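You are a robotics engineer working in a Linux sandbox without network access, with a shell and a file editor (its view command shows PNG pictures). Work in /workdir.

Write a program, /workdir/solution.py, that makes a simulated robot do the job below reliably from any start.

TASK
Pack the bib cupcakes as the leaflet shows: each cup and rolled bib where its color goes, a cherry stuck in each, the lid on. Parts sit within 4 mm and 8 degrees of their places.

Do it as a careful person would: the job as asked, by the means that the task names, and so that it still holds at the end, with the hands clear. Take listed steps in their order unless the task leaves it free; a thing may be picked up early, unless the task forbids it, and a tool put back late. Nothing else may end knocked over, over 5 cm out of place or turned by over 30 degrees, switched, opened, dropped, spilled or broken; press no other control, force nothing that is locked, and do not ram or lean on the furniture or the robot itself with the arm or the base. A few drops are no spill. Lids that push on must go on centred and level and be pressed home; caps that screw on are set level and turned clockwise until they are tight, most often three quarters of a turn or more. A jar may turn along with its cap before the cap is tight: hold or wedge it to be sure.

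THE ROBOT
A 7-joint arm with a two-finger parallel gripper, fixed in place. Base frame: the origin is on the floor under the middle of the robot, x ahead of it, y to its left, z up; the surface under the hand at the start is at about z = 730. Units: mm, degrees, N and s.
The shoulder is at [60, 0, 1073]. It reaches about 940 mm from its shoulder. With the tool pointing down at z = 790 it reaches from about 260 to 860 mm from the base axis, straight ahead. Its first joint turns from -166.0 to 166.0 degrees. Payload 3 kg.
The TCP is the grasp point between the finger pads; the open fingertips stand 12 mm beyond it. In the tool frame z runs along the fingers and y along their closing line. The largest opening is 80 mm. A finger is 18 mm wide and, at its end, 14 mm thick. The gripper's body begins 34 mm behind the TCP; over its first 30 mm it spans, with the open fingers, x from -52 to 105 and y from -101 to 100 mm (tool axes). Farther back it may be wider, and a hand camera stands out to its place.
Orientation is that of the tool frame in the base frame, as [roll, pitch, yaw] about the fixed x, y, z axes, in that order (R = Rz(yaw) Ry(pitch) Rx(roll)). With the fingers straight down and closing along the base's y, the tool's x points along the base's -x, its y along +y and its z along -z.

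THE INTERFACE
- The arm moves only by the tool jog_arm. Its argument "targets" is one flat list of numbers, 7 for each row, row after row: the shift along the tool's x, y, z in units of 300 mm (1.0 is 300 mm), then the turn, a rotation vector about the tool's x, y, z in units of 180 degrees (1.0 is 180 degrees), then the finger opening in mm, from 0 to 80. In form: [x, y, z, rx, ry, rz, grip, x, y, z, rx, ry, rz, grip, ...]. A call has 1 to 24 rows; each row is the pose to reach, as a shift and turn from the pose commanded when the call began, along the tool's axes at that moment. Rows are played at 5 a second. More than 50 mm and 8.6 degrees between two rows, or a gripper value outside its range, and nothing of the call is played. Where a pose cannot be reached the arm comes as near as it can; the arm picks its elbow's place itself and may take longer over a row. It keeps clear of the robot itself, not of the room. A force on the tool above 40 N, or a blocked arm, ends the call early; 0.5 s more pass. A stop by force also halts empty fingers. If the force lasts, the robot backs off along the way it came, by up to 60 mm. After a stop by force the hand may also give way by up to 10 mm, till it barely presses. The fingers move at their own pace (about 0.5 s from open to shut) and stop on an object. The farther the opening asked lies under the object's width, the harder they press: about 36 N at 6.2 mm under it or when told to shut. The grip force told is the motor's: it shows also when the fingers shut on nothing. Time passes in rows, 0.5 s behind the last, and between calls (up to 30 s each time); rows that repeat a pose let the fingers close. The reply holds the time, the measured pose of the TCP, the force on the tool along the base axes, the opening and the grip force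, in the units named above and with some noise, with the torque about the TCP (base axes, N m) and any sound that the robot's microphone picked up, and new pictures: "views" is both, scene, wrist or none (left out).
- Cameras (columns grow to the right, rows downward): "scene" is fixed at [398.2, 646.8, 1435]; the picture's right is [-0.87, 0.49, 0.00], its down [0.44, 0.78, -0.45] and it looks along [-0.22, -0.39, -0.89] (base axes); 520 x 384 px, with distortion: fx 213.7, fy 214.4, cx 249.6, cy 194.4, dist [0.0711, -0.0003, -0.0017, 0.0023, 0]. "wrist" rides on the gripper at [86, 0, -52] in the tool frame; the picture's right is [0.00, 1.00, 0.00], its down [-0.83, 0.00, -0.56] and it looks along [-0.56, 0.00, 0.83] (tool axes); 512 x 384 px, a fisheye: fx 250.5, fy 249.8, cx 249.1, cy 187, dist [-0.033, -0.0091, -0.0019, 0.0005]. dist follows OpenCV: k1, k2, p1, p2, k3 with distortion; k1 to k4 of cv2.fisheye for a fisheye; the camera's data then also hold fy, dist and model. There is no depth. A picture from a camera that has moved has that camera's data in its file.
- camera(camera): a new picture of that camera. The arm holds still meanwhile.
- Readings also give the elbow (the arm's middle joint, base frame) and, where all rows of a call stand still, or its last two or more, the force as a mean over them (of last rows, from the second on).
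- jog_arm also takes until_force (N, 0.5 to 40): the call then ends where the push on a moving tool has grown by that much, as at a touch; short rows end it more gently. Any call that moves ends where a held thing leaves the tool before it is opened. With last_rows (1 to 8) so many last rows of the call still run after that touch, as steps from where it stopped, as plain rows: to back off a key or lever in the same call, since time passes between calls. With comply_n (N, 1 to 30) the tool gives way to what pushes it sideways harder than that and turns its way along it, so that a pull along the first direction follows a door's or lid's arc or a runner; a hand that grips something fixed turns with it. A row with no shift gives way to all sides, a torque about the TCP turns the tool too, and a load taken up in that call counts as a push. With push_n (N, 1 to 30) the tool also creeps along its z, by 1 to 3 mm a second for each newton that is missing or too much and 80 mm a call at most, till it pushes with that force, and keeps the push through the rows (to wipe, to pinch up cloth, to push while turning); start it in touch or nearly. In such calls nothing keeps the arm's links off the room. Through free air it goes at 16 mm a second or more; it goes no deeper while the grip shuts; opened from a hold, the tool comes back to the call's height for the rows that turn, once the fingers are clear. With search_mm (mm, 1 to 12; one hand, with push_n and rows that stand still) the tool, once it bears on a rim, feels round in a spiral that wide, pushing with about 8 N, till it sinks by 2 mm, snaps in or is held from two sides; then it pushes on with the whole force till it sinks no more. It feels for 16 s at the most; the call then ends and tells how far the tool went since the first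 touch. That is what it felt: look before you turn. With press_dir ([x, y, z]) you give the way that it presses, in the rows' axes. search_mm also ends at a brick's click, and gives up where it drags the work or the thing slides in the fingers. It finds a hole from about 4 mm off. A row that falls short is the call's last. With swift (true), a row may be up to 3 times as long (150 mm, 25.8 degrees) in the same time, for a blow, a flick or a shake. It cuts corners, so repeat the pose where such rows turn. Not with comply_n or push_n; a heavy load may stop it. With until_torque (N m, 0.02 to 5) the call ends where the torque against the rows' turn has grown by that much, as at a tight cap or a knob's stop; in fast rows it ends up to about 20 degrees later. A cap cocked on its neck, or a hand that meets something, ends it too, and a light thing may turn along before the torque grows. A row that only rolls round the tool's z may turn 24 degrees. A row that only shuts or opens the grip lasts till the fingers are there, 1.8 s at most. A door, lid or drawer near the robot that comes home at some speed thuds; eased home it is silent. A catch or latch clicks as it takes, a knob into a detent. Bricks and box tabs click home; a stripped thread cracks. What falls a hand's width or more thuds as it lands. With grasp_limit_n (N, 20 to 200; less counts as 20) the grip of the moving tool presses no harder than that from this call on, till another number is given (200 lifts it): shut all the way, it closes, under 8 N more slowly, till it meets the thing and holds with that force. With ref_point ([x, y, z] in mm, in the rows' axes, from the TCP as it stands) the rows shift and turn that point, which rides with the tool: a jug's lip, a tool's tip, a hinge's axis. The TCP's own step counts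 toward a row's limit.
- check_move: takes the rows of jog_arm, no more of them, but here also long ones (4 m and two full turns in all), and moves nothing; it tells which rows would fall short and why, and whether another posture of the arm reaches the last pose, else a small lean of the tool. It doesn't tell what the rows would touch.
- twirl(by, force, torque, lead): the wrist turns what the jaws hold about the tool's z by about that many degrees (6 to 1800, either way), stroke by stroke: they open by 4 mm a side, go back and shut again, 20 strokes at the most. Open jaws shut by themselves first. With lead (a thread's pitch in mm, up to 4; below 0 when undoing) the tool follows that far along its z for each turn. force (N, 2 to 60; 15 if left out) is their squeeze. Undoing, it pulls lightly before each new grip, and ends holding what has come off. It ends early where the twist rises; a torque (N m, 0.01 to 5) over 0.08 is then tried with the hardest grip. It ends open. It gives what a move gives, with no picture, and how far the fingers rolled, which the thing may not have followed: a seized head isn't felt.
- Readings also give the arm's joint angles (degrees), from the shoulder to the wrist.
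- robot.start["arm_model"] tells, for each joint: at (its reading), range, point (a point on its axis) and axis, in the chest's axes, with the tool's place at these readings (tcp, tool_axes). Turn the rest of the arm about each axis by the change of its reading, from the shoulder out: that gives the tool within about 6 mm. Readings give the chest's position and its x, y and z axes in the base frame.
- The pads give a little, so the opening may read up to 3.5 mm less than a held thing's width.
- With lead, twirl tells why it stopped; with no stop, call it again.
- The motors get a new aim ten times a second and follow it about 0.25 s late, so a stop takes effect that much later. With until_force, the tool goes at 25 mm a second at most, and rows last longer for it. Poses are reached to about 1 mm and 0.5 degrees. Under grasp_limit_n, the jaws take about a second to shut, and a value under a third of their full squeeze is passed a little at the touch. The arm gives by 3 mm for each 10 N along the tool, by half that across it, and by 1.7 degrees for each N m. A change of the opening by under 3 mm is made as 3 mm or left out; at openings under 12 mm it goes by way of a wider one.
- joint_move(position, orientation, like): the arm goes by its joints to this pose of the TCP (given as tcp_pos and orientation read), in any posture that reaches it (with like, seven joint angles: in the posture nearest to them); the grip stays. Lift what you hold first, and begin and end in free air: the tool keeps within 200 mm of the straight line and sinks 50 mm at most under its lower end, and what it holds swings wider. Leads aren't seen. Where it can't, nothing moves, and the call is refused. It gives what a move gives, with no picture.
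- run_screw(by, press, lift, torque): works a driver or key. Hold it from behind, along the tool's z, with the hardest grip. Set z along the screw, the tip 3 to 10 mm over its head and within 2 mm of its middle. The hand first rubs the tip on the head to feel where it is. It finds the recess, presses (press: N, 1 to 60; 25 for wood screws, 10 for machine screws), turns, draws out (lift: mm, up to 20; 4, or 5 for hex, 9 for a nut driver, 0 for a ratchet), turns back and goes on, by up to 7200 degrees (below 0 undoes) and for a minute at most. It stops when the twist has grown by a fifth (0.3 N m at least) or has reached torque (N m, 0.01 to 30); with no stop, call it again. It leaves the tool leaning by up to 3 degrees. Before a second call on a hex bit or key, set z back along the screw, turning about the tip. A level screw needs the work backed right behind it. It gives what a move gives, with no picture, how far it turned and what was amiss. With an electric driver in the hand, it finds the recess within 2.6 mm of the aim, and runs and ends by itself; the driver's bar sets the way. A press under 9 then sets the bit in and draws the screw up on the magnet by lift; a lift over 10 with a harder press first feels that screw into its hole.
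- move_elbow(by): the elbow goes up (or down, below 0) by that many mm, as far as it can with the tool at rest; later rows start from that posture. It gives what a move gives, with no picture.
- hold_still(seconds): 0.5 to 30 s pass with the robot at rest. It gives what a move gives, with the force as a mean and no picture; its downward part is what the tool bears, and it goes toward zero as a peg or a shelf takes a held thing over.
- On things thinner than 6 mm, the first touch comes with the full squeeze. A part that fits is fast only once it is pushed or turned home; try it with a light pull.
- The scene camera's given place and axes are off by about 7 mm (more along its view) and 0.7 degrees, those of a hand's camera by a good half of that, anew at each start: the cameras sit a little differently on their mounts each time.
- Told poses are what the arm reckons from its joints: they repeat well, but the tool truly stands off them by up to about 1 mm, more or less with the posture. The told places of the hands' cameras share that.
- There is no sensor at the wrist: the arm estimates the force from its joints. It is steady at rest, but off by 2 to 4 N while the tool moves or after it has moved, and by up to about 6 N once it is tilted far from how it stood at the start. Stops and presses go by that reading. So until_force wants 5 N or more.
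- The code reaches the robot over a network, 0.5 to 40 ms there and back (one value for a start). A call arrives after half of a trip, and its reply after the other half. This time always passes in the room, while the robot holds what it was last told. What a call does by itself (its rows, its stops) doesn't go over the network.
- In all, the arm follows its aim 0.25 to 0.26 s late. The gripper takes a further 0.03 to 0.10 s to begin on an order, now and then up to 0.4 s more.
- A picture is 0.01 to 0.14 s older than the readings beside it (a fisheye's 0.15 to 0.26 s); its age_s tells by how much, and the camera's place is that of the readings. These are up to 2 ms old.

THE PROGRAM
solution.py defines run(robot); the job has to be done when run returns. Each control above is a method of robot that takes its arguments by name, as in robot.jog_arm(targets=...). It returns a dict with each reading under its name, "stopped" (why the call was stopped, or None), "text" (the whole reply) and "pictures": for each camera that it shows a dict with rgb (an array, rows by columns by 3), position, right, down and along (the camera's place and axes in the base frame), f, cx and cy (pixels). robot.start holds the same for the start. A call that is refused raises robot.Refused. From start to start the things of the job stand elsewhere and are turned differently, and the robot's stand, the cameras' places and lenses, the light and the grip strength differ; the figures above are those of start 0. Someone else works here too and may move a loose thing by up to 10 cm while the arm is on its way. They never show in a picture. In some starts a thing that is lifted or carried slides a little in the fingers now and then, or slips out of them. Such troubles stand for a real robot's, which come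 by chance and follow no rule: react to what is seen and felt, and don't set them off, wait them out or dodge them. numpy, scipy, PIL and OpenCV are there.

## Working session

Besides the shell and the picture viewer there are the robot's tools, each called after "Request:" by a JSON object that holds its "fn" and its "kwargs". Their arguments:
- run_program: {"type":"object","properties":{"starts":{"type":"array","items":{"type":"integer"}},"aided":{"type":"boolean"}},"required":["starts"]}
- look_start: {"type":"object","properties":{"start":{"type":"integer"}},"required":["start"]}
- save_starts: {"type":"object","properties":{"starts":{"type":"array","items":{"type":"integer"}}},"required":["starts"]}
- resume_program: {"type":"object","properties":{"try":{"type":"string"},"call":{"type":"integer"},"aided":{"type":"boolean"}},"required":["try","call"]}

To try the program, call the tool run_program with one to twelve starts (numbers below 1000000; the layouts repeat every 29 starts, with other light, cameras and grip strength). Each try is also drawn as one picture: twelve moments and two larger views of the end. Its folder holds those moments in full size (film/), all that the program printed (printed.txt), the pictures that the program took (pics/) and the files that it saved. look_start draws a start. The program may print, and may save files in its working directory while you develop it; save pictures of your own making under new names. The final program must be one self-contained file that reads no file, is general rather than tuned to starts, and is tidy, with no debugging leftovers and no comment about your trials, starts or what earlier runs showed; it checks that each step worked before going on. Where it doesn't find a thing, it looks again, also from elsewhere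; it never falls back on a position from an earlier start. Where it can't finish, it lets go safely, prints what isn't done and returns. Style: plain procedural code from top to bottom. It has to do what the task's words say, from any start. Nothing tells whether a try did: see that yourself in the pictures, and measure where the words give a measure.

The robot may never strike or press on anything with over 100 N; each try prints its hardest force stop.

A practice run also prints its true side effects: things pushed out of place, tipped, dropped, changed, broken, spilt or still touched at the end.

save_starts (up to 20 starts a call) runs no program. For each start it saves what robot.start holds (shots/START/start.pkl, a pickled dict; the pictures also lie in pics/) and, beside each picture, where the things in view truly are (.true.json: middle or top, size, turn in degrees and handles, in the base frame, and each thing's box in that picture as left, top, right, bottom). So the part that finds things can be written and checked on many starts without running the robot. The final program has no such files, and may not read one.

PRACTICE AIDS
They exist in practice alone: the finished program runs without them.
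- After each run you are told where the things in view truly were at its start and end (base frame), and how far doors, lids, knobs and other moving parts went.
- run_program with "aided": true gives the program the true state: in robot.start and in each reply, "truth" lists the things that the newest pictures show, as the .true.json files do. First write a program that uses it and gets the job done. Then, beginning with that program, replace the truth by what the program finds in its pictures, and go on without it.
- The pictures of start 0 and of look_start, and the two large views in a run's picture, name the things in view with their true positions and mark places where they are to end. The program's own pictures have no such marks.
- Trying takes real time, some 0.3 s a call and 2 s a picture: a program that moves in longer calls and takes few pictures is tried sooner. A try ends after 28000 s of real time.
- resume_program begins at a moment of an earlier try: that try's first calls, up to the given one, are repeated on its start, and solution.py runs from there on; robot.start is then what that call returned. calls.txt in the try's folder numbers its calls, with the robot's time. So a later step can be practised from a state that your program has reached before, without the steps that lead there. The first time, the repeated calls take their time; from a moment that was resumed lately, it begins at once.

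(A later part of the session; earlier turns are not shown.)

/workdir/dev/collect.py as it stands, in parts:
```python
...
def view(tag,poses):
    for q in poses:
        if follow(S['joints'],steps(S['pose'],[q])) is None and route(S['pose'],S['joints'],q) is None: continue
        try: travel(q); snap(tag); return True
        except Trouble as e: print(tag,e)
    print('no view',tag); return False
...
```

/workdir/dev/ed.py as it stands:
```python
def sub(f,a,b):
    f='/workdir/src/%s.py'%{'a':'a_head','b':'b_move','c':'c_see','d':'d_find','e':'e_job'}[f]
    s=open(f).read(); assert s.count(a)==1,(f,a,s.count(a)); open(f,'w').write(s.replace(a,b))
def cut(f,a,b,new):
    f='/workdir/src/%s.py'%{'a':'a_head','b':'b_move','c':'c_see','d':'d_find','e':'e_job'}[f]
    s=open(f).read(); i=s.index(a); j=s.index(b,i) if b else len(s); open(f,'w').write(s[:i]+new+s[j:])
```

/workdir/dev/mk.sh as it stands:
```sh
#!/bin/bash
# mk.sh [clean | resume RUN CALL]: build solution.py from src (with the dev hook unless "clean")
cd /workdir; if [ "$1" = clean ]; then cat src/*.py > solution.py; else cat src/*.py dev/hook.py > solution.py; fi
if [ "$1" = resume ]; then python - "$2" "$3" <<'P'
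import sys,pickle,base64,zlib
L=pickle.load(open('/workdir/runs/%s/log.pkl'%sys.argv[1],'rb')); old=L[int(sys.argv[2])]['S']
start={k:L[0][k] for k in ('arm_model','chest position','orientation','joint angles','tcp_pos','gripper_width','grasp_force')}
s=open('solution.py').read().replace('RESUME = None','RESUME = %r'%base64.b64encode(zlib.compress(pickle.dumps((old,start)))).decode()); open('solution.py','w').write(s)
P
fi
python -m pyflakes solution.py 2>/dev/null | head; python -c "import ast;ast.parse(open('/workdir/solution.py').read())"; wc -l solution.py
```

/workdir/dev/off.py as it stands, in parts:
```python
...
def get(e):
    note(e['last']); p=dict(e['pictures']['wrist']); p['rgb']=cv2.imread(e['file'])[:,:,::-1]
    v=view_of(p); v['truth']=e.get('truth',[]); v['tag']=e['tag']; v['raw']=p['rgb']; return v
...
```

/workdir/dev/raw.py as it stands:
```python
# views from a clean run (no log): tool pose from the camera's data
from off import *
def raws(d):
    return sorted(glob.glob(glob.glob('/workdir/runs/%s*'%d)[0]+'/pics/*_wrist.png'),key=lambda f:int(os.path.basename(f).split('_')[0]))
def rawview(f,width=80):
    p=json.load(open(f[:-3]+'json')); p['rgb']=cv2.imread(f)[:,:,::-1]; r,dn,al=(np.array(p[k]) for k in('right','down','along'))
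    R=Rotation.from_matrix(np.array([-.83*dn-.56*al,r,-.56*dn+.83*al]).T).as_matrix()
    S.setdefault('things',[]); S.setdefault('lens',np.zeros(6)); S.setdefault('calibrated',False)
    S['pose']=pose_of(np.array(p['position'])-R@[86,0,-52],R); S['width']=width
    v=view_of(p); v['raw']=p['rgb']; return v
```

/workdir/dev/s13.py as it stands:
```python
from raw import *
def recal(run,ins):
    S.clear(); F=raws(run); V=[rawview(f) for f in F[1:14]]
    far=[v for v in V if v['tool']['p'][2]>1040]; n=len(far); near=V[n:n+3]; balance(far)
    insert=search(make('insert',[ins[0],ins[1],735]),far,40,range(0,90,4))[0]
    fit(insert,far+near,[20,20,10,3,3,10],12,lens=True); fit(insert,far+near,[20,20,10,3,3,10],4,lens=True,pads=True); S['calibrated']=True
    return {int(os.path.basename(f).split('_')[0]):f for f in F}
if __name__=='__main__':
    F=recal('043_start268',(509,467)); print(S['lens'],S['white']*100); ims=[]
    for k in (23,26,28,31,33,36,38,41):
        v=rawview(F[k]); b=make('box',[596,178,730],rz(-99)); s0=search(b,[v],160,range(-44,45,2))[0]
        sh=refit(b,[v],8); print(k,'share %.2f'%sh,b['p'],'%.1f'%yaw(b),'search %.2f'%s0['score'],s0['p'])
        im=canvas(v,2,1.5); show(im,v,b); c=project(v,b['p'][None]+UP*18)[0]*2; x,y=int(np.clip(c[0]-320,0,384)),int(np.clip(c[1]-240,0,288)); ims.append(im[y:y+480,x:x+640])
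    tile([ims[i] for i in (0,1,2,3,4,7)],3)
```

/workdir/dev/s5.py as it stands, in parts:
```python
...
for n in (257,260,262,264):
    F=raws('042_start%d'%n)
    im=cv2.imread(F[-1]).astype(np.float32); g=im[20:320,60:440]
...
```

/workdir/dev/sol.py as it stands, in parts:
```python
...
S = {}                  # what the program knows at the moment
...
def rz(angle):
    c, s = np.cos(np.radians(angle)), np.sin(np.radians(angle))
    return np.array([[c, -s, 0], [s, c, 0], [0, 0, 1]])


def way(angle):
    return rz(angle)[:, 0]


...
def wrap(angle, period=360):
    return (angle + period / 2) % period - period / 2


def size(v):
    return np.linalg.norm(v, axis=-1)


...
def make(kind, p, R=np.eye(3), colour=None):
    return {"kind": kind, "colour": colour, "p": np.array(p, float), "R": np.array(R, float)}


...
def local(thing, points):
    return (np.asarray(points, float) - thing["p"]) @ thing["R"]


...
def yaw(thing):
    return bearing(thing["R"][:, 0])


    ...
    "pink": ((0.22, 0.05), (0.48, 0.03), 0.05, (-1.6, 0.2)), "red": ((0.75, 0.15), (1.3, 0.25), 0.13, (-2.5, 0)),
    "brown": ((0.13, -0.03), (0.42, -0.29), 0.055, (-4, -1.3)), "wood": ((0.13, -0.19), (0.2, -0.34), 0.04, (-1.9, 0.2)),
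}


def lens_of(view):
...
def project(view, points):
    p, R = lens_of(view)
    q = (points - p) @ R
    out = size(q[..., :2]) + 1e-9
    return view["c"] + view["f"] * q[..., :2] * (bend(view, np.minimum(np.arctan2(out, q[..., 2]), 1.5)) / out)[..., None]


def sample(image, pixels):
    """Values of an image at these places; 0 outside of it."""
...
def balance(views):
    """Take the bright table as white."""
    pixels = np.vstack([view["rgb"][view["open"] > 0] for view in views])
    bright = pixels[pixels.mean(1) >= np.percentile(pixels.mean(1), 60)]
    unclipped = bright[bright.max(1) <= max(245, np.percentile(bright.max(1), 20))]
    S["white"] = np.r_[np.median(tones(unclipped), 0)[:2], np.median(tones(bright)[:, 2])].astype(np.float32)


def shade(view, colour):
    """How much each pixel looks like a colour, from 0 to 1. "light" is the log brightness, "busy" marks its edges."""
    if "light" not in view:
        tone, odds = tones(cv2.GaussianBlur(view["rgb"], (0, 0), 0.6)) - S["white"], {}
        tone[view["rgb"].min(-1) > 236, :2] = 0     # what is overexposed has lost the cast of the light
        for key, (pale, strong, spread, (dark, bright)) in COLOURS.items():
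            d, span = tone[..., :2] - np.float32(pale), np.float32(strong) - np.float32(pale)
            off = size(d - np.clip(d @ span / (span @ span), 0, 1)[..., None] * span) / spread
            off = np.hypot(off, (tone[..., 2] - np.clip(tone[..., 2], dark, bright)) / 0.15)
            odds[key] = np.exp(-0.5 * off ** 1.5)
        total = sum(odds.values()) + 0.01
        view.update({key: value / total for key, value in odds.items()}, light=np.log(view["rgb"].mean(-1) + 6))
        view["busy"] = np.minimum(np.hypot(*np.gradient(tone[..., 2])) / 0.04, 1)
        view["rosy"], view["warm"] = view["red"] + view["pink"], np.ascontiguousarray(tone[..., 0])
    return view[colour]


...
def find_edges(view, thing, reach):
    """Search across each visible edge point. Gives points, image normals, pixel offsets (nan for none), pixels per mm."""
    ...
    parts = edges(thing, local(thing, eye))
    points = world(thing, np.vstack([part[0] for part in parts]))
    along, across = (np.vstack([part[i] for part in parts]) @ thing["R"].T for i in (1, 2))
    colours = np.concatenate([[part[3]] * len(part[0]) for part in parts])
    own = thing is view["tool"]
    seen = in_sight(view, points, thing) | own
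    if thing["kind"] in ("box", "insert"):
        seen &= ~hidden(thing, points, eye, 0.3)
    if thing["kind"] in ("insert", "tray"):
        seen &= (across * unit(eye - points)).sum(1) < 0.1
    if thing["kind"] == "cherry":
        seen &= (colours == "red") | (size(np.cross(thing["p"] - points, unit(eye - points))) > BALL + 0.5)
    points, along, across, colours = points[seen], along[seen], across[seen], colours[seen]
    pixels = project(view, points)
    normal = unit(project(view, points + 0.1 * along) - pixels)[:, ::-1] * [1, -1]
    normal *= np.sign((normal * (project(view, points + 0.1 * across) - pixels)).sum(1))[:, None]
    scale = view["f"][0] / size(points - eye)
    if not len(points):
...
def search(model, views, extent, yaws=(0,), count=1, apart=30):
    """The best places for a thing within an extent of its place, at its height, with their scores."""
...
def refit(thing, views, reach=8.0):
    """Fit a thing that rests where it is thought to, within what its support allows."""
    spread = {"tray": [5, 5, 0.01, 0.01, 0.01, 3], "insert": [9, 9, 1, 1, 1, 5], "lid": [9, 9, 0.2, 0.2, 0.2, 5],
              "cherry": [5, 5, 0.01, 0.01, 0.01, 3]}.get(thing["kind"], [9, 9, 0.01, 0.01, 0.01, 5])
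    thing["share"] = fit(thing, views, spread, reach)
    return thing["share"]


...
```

View /workdir/dev/a.png

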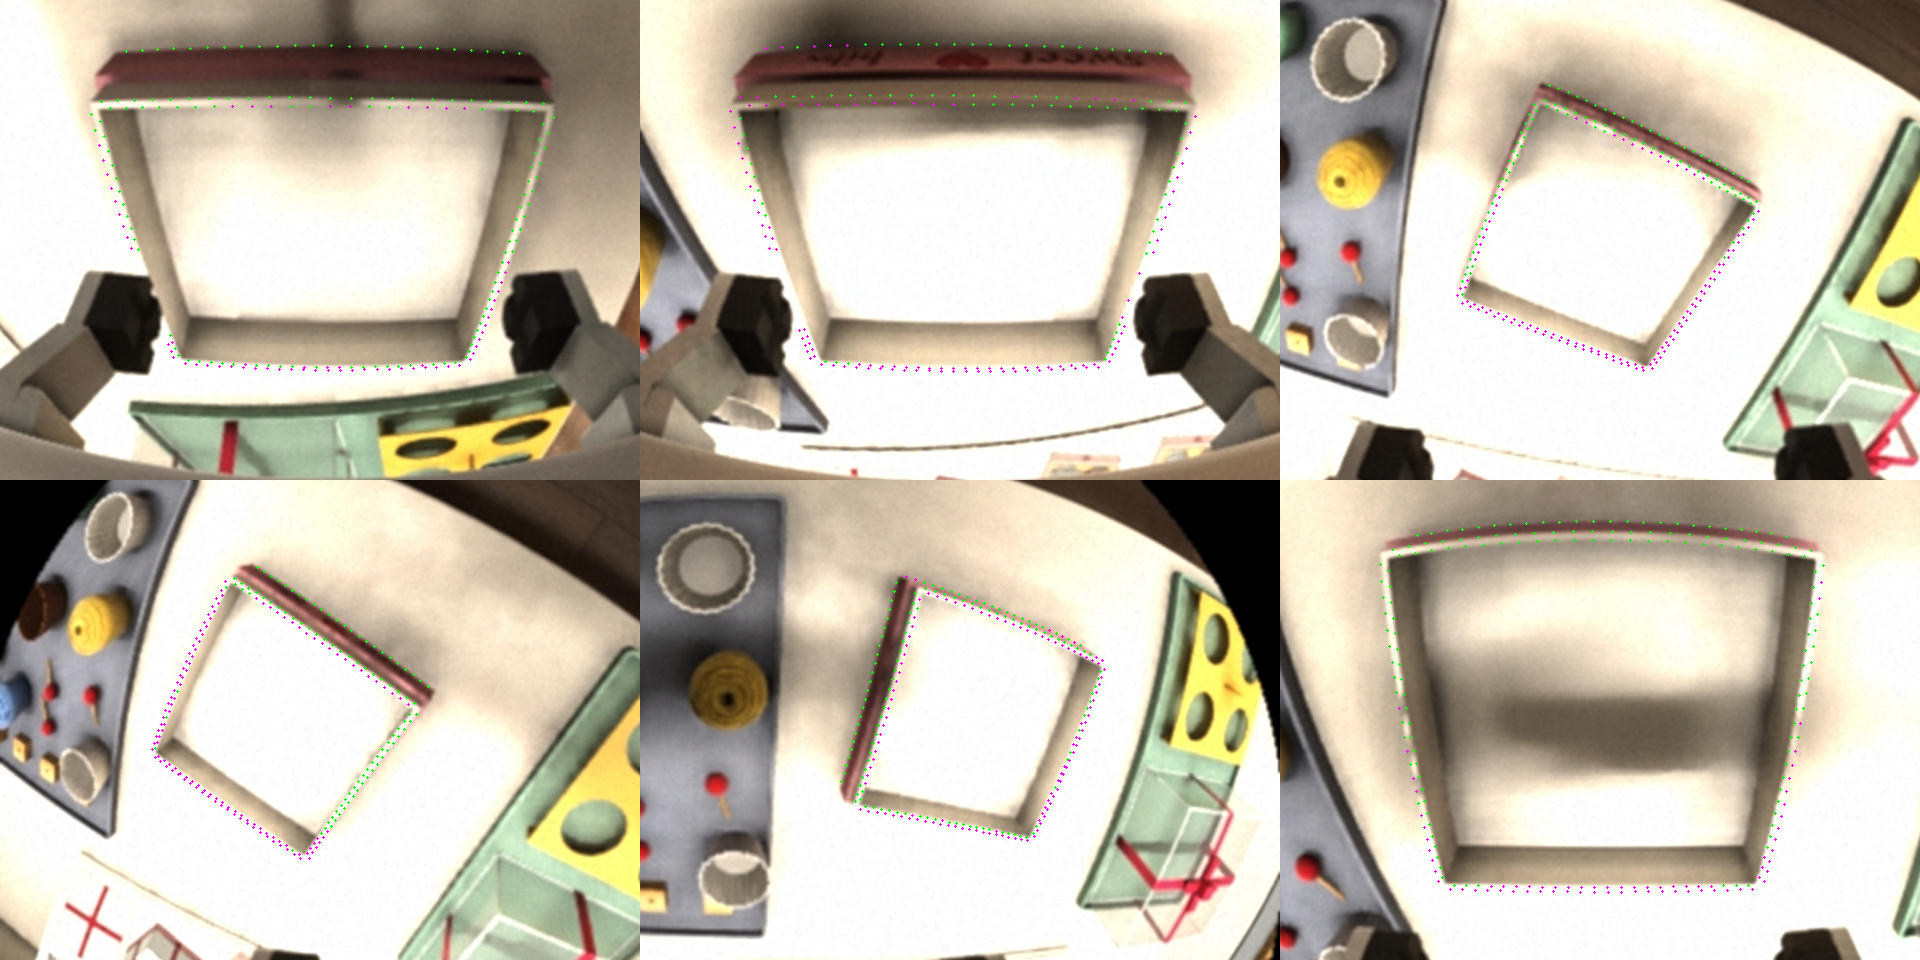

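```bash
cd /workdir/dev; cat > s14.py <<'E'
from s13 import *
from multiprocessing import Pool
ST={'043_start268':((509,467),(596,178,-99)),'042_start266':(None,(367,552,107)),'042_start256':(None,(370,615,-173)),'043_start273':(None,(379,548,-45)),'043_start279':(None,(405,550,71)),'042_start259':(None,(481,522,-138))}
def one(run):
    ins,B=ST[run]
    S.clear(); F=raws(run); V=[rawview(f) for f in F[1:16]]; far=[v for v in V if v['tool']['p'][2]>1040]; balance(far)
    ins=search(make('insert',[B[0],B[1],735]),far,560,range(0,90,4))[0]['p']
    if run!='042_start259': F=recal(run,ins)
    else: F={i:f for i,f in enumerate(F)}; S['lens']=np.zeros(6)
    T,W=[],[]; rng=np.random.default_rng(0)
    for k,f in list(F.items())[:34]:
        v=rawview(f)
        if size(v['p'][:2]-B[:2])>190: continue
        b=make('box',[B[0],B[1],730],rz(B[2])); T.append(refit(b,[v],8))
        for a in (0,90,180,270):
            w=make('box',b['p']+way(B[2]+a)*rng.uniform(15,60),b['R']); s=refit(w,[v],8)
            if size(w['p']-b['p'])>4: W.append(s)
    return run,np.sort(T)[:6].round(2).tolist(),np.sort(W)[-6:].round(2).tolist()
with Pool(2) as p:
    for r in p.imap(one,ST): print(*r,flush=True)
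E
python s14.py; cat > e46.py <<'E'
from ed import *
sub('c','''    if thing["kind"] in ("insert", "tray"):
''','''    if thing["kind"] == "box":      # against an overexposed table, its white rim shows no edge
        seen &= ((across * (eye - points)).sum(1) > 0) | (sample(view["rgb"], project(view, points)).min(1) < GLARE)
    if thing["kind"] in ("insert", "tray"):
''')
sub('c','''.min(-1) > 236, :2] = 0 ''','''.min(-1) > GLARE, :2] = 0 ''')
sub('c','''(-1.9, 0.2)),
}
''','''(-1.9, 0.2)),
}
GLARE = 236             # with all three channels above this, a pixel is overexposed
''')
E
python e46.py; echo after; python s14.py
```

```text
043_start268 [0.42, 0.42, 0.46, 0.51, 0.53, 0.56] [0.51, 0.53, 0.54, 0.54, 0.56, 0.62]
042_start266 [0.0, 0.0, 0.55, 0.56, 0.58, 0.61] [0.46, 0.47, 0.48, 0.53, 0.53, 0.55]
042_start256 [0.54, 0.57, 0.58, 0.61, 0.62, 0.68] [0.51, 0.52, 0.52, 0.53, 0.53, 0.62]
043_start273 [0.5, 0.57, 0.58, 0.59, 0.61, 0.61] [0.52, 0.53, 0.55, 0.56, 0.56, 0.68]
043_start279 [0.65, 0.67, 0.72, 0.74, 0.75, 0.76] [0.5, 0.51, 0.52, 0.55, 0.56, 0.66]
042_start259 [0.0, 0.0, 0.24, 0.29, 0.36, 0.4] [0.34, 0.36, 0.37, 0.37, 0.38, 0.41]
after
043_start268 [0.55, 0.56, 0.56, 0.58, 0.59, 0.6] [0.54, 0.56, 0.57, 0.62, 0.62, 0.66]
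042_start266 [0.0, 0.0, 0.59, 0.62, 0.67, 0.67] [0.52, 0.53, 0.53, 0.54, 0.54, 0.55]
042_start256 [0.56, 0.59, 0.61, 0.63, 0.68, 0.76] [0.53, 0.54, 0.59, 0.6, 0.61, 0.62]
043_start273 [0.5, 0.57, 0.58, 0.59, 0.61, 0.61] [0.52, 0.53, 0.55, 0.56, 0.56, 0.68]
043_start279 [0.65, 0.67, 0.72, 0.74, 0.75, 0.76] [0.5, 0.51, 0.52, 0.55, 0.56, 0.66]
042_start259 [0.0, 0.0, 0.24, 0.31, 0.36, 0.4] [0.36, 0.36, 0.37, 0.38, 0.38, 0.41]
```

```bash
cd /workdir/dev; cat > s15.py <<'E'
from off import *
n=0
for d in sorted(glob.glob('/workdir/runs/0[1-4]*')):
    try: L=pickle.load(open(d+'/log.pkl','rb'))
    except Exception: continue
    P=[e['S']['box'] for e in L if 'S' in e and e['S'].get('front') and 'box' in e['S']]
    if P:
        n+=1; m=max(size(b['p']-P[0]['p']) for b in P)
        if m>6: print(os.path.basename(d),'max %.0f'%m,'end',P[-1]['p']-P[0]['p'],'%.0f'%wrap(yaw(P[-1])-yaw(P[0])))
print(n)
E
python s15.py
cat > s16.py <<'E'
from s13 import *
from multiprocessing import Pool
import re
def load(f):
    s=open(f).read(); i=s.index('{\n'); j=s.index('}',i); return eval(s[i:j+1])
ST={'042_start%d'%k:v[0] for k,v in load('meas.py').items() if k!=259}; ST.update({'043_start%d'%k:v[0] for k,v in load('m43.py').items()})
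def pairs(box,views):
    n,m=np.zeros(2),np.zeros(2)
    for v in views:
        P,_,o,s=find_edges(v,box,1.2); i=abs(local(box,P))[:,:2].argmax(1)
        n+=np.bincount(i,minlength=2); m+=np.bincount(i,abs(o)<np.maximum(s,.8),2)
    return m,n
def one(run):
    B=ST[run]
    S.clear(); F=raws(run); V=[rawview(f) for f in F[1:16]]; far=[v for v in V if v['tool']['p'][2]>1040]; balance(far)
    ins=search(make('insert',[B[0],B[1],735]),far,560,range(0,90,4))[0]['p']; F=recal(run,ins)
    out=[]; rng=np.random.default_rng(0)
    for k,f in list(F.items())[:-6]:
        v=rawview(f)
        if size(v['p'][:2]-B[:2])>150: continue
        b=make('box',[B[0],B[1],730],rz(B[2])); s=refit(b,[v],6); out.append((run,k,1,s,*pairs(b,[v]),size(b['p'][:2]-B[:2]),v['tool']['p'][2]))
        for a in rng.choice([0,90,180,270],2,replace=False):
            w=make('box',b['p']+way(B[2]+a)*rng.uniform(15,90),b['R']); s=refit(w,[v],6)
            if size(w['p']-b['p'])>4: out.append((run,k,0,s,*pairs(w,[v]),size(w['p']-b['p']),v['tool']['p'][2]))
    return out
if __name__=='__main__':
    with Pool(2) as p: R=sum(p.map(one,ST),[])
    pickle.dump(R,open('s16.pkl','wb'))
E
timeout 570 python s16.py; python - <<'E'
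import pickle,numpy as np
np.set_printoptions(precision=2,suppress=True,linewidth=160)
R=pickle.load(open('/workdir/dev/s16.pkl','rb'))
for t in (1,0):
    A=[r for r in R if r[2]==t]; s=np.array([r[3] for r in A]); m=np.array([(r[4]/np.maximum(r[5],10)).min() for r in A])
    q=[0,1,2,5,10,25,50] if t else [50,75,90,95,98,99,100]
    print(t,len(A),'all',np.percentile(s,q),'pair',np.percentile(m,q))
A=sorted([r for r in R if r[2]==1],key=lambda r:(r[4]/np.maximum(r[5],10)).min())[:25]
for r in A: print(r[0],r[1],'%.2f'%r[3],r[4],r[5],'%.1f %d'%r[6:])
E
```

```text
025_start118 max 8 end [ 0.7  0.4 -0. ] 0
029_start177 max 30 end [-0.4 -1.1  0. ] -0
032_start180 max 36 end [-0.3 -0.7 -0. ] -0
034_start223 max 26 end [-0.2  0.7 -0. ] 0
034_start224 max 23 end [-0.6  0.3  0. ] 0
034_start226 max 225 end [-0.6 -1.3 -0. ] -0
034_start230 max 32 end [-0.4 -0.2 -0. ] -0
037_start244 max 17 end [-0.   1.4 -0. ] 0
039_start1002 max 20 end [-0.7 -0.1 -0. ] 0
039_start1004 max 32 end [ 0.8  0.3 -0. ] -0
039_start1006 max 28 end [-0.1  1.  -0. ] 0
82
1 739 all [0.4  0.49 0.51 0.57 0.61 0.68 0.78] pair [0.   0.28 0.3  0.4  0.46 0.6  0.74]
0 1478 all [0.35 0.42 0.49 0.54 0.59 0.62 0.76] pair [0.14 0.19 0.25 0.29 0.33 0.38 0.55]
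042_start261 103 0.98 [ 0. 56.] [ 0. 57.] 0.2 833
042_start267 45 0.43 [59. 13.] [90. 76.] 1.3 831
043_start276 65 0.61 [73.  7.] [92. 39.] 2.4 813
042_start260 197 0.50 [13. 59.] [55. 89.] 0.4 826
042_start264 128 0.57 [ 9. 61.] [36. 86.] 0.8 814
043_start268 53 0.58 [84. 16.] [109.  64.] 0.3 817
042_start262 156 0.64 [71. 13.] [84. 48.] 0.3 826
043_start268 224 0.51 [46. 11.] [73. 40.] 0.8 825
042_start256 62 0.57 [14. 53.] [49. 72.] 0.9 814
042_start264 170 0.57 [16. 66.] [55. 89.] 0.8 827
043_start271 45 0.51 [58. 19.] [90. 65.] 0.3 816
042_start260 115 0.54 [16. 59.] [54. 87.] 0.4 815
043_start270 134 0.60 [14. 56.] [47. 72.] 0.3 812
043_start268 239 0.60 [9. 3.] [11.  3.] 1.7 814
043_start268 78 0.56 [22. 79.] [ 73. 107.] 0.8 815
042_start267 43 0.50 [57. 20.] [90. 66.] 6.8 813
043_start273 348 0.52 [71. 26.] [100.  85.] 1.5 844
043_start269 108 0.62 [11. 62.] [34. 86.] 1.6 813
043_start273 37 0.58 [81. 22.] [112.  68.] 1.0 816
043_start269 196 0.53 [18. 57.] [55. 87.] 1.0 826
043_start278 42 0.53 [73. 21.] [112.  64.] 1.6 813
043_start274 36 0.54 [78. 23.] [114.  70.] 1.0 816
042_start260 243 0.47 [16. 38.] [48. 68.] 0.3 843
042_start263 95 0.59 [58. 12.] [83. 36.] 0.8 815
043_start276 182 0.64 [72. 17.] [88. 51.] 0.6 825
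```

```bash
cd /workdir; dev/mk.sh clean; diff dev/clean_v2.py solution.py
```

```text
1907 solution.py
415a416
> GLARE = 236             # with all three channels above this, a pixel is overexposed
502c503
<         tone[view["rgb"].min(-1) > 236, :2] = 0     # what is overexposed has lost the cast of the light
---
>         tone[view["rgb"].min(-1) > GLARE, :2] = 0     # what is overexposed has lost the cast of the light
626a628,629
>     if thing["kind"] == "box":      # against an overexposed table, its white rim shows no edge
>         seen &= ((across * (eye - points)).sum(1) > 0) | (sample(view["rgb"], project(view, points)).min(1) < GLARE)
```

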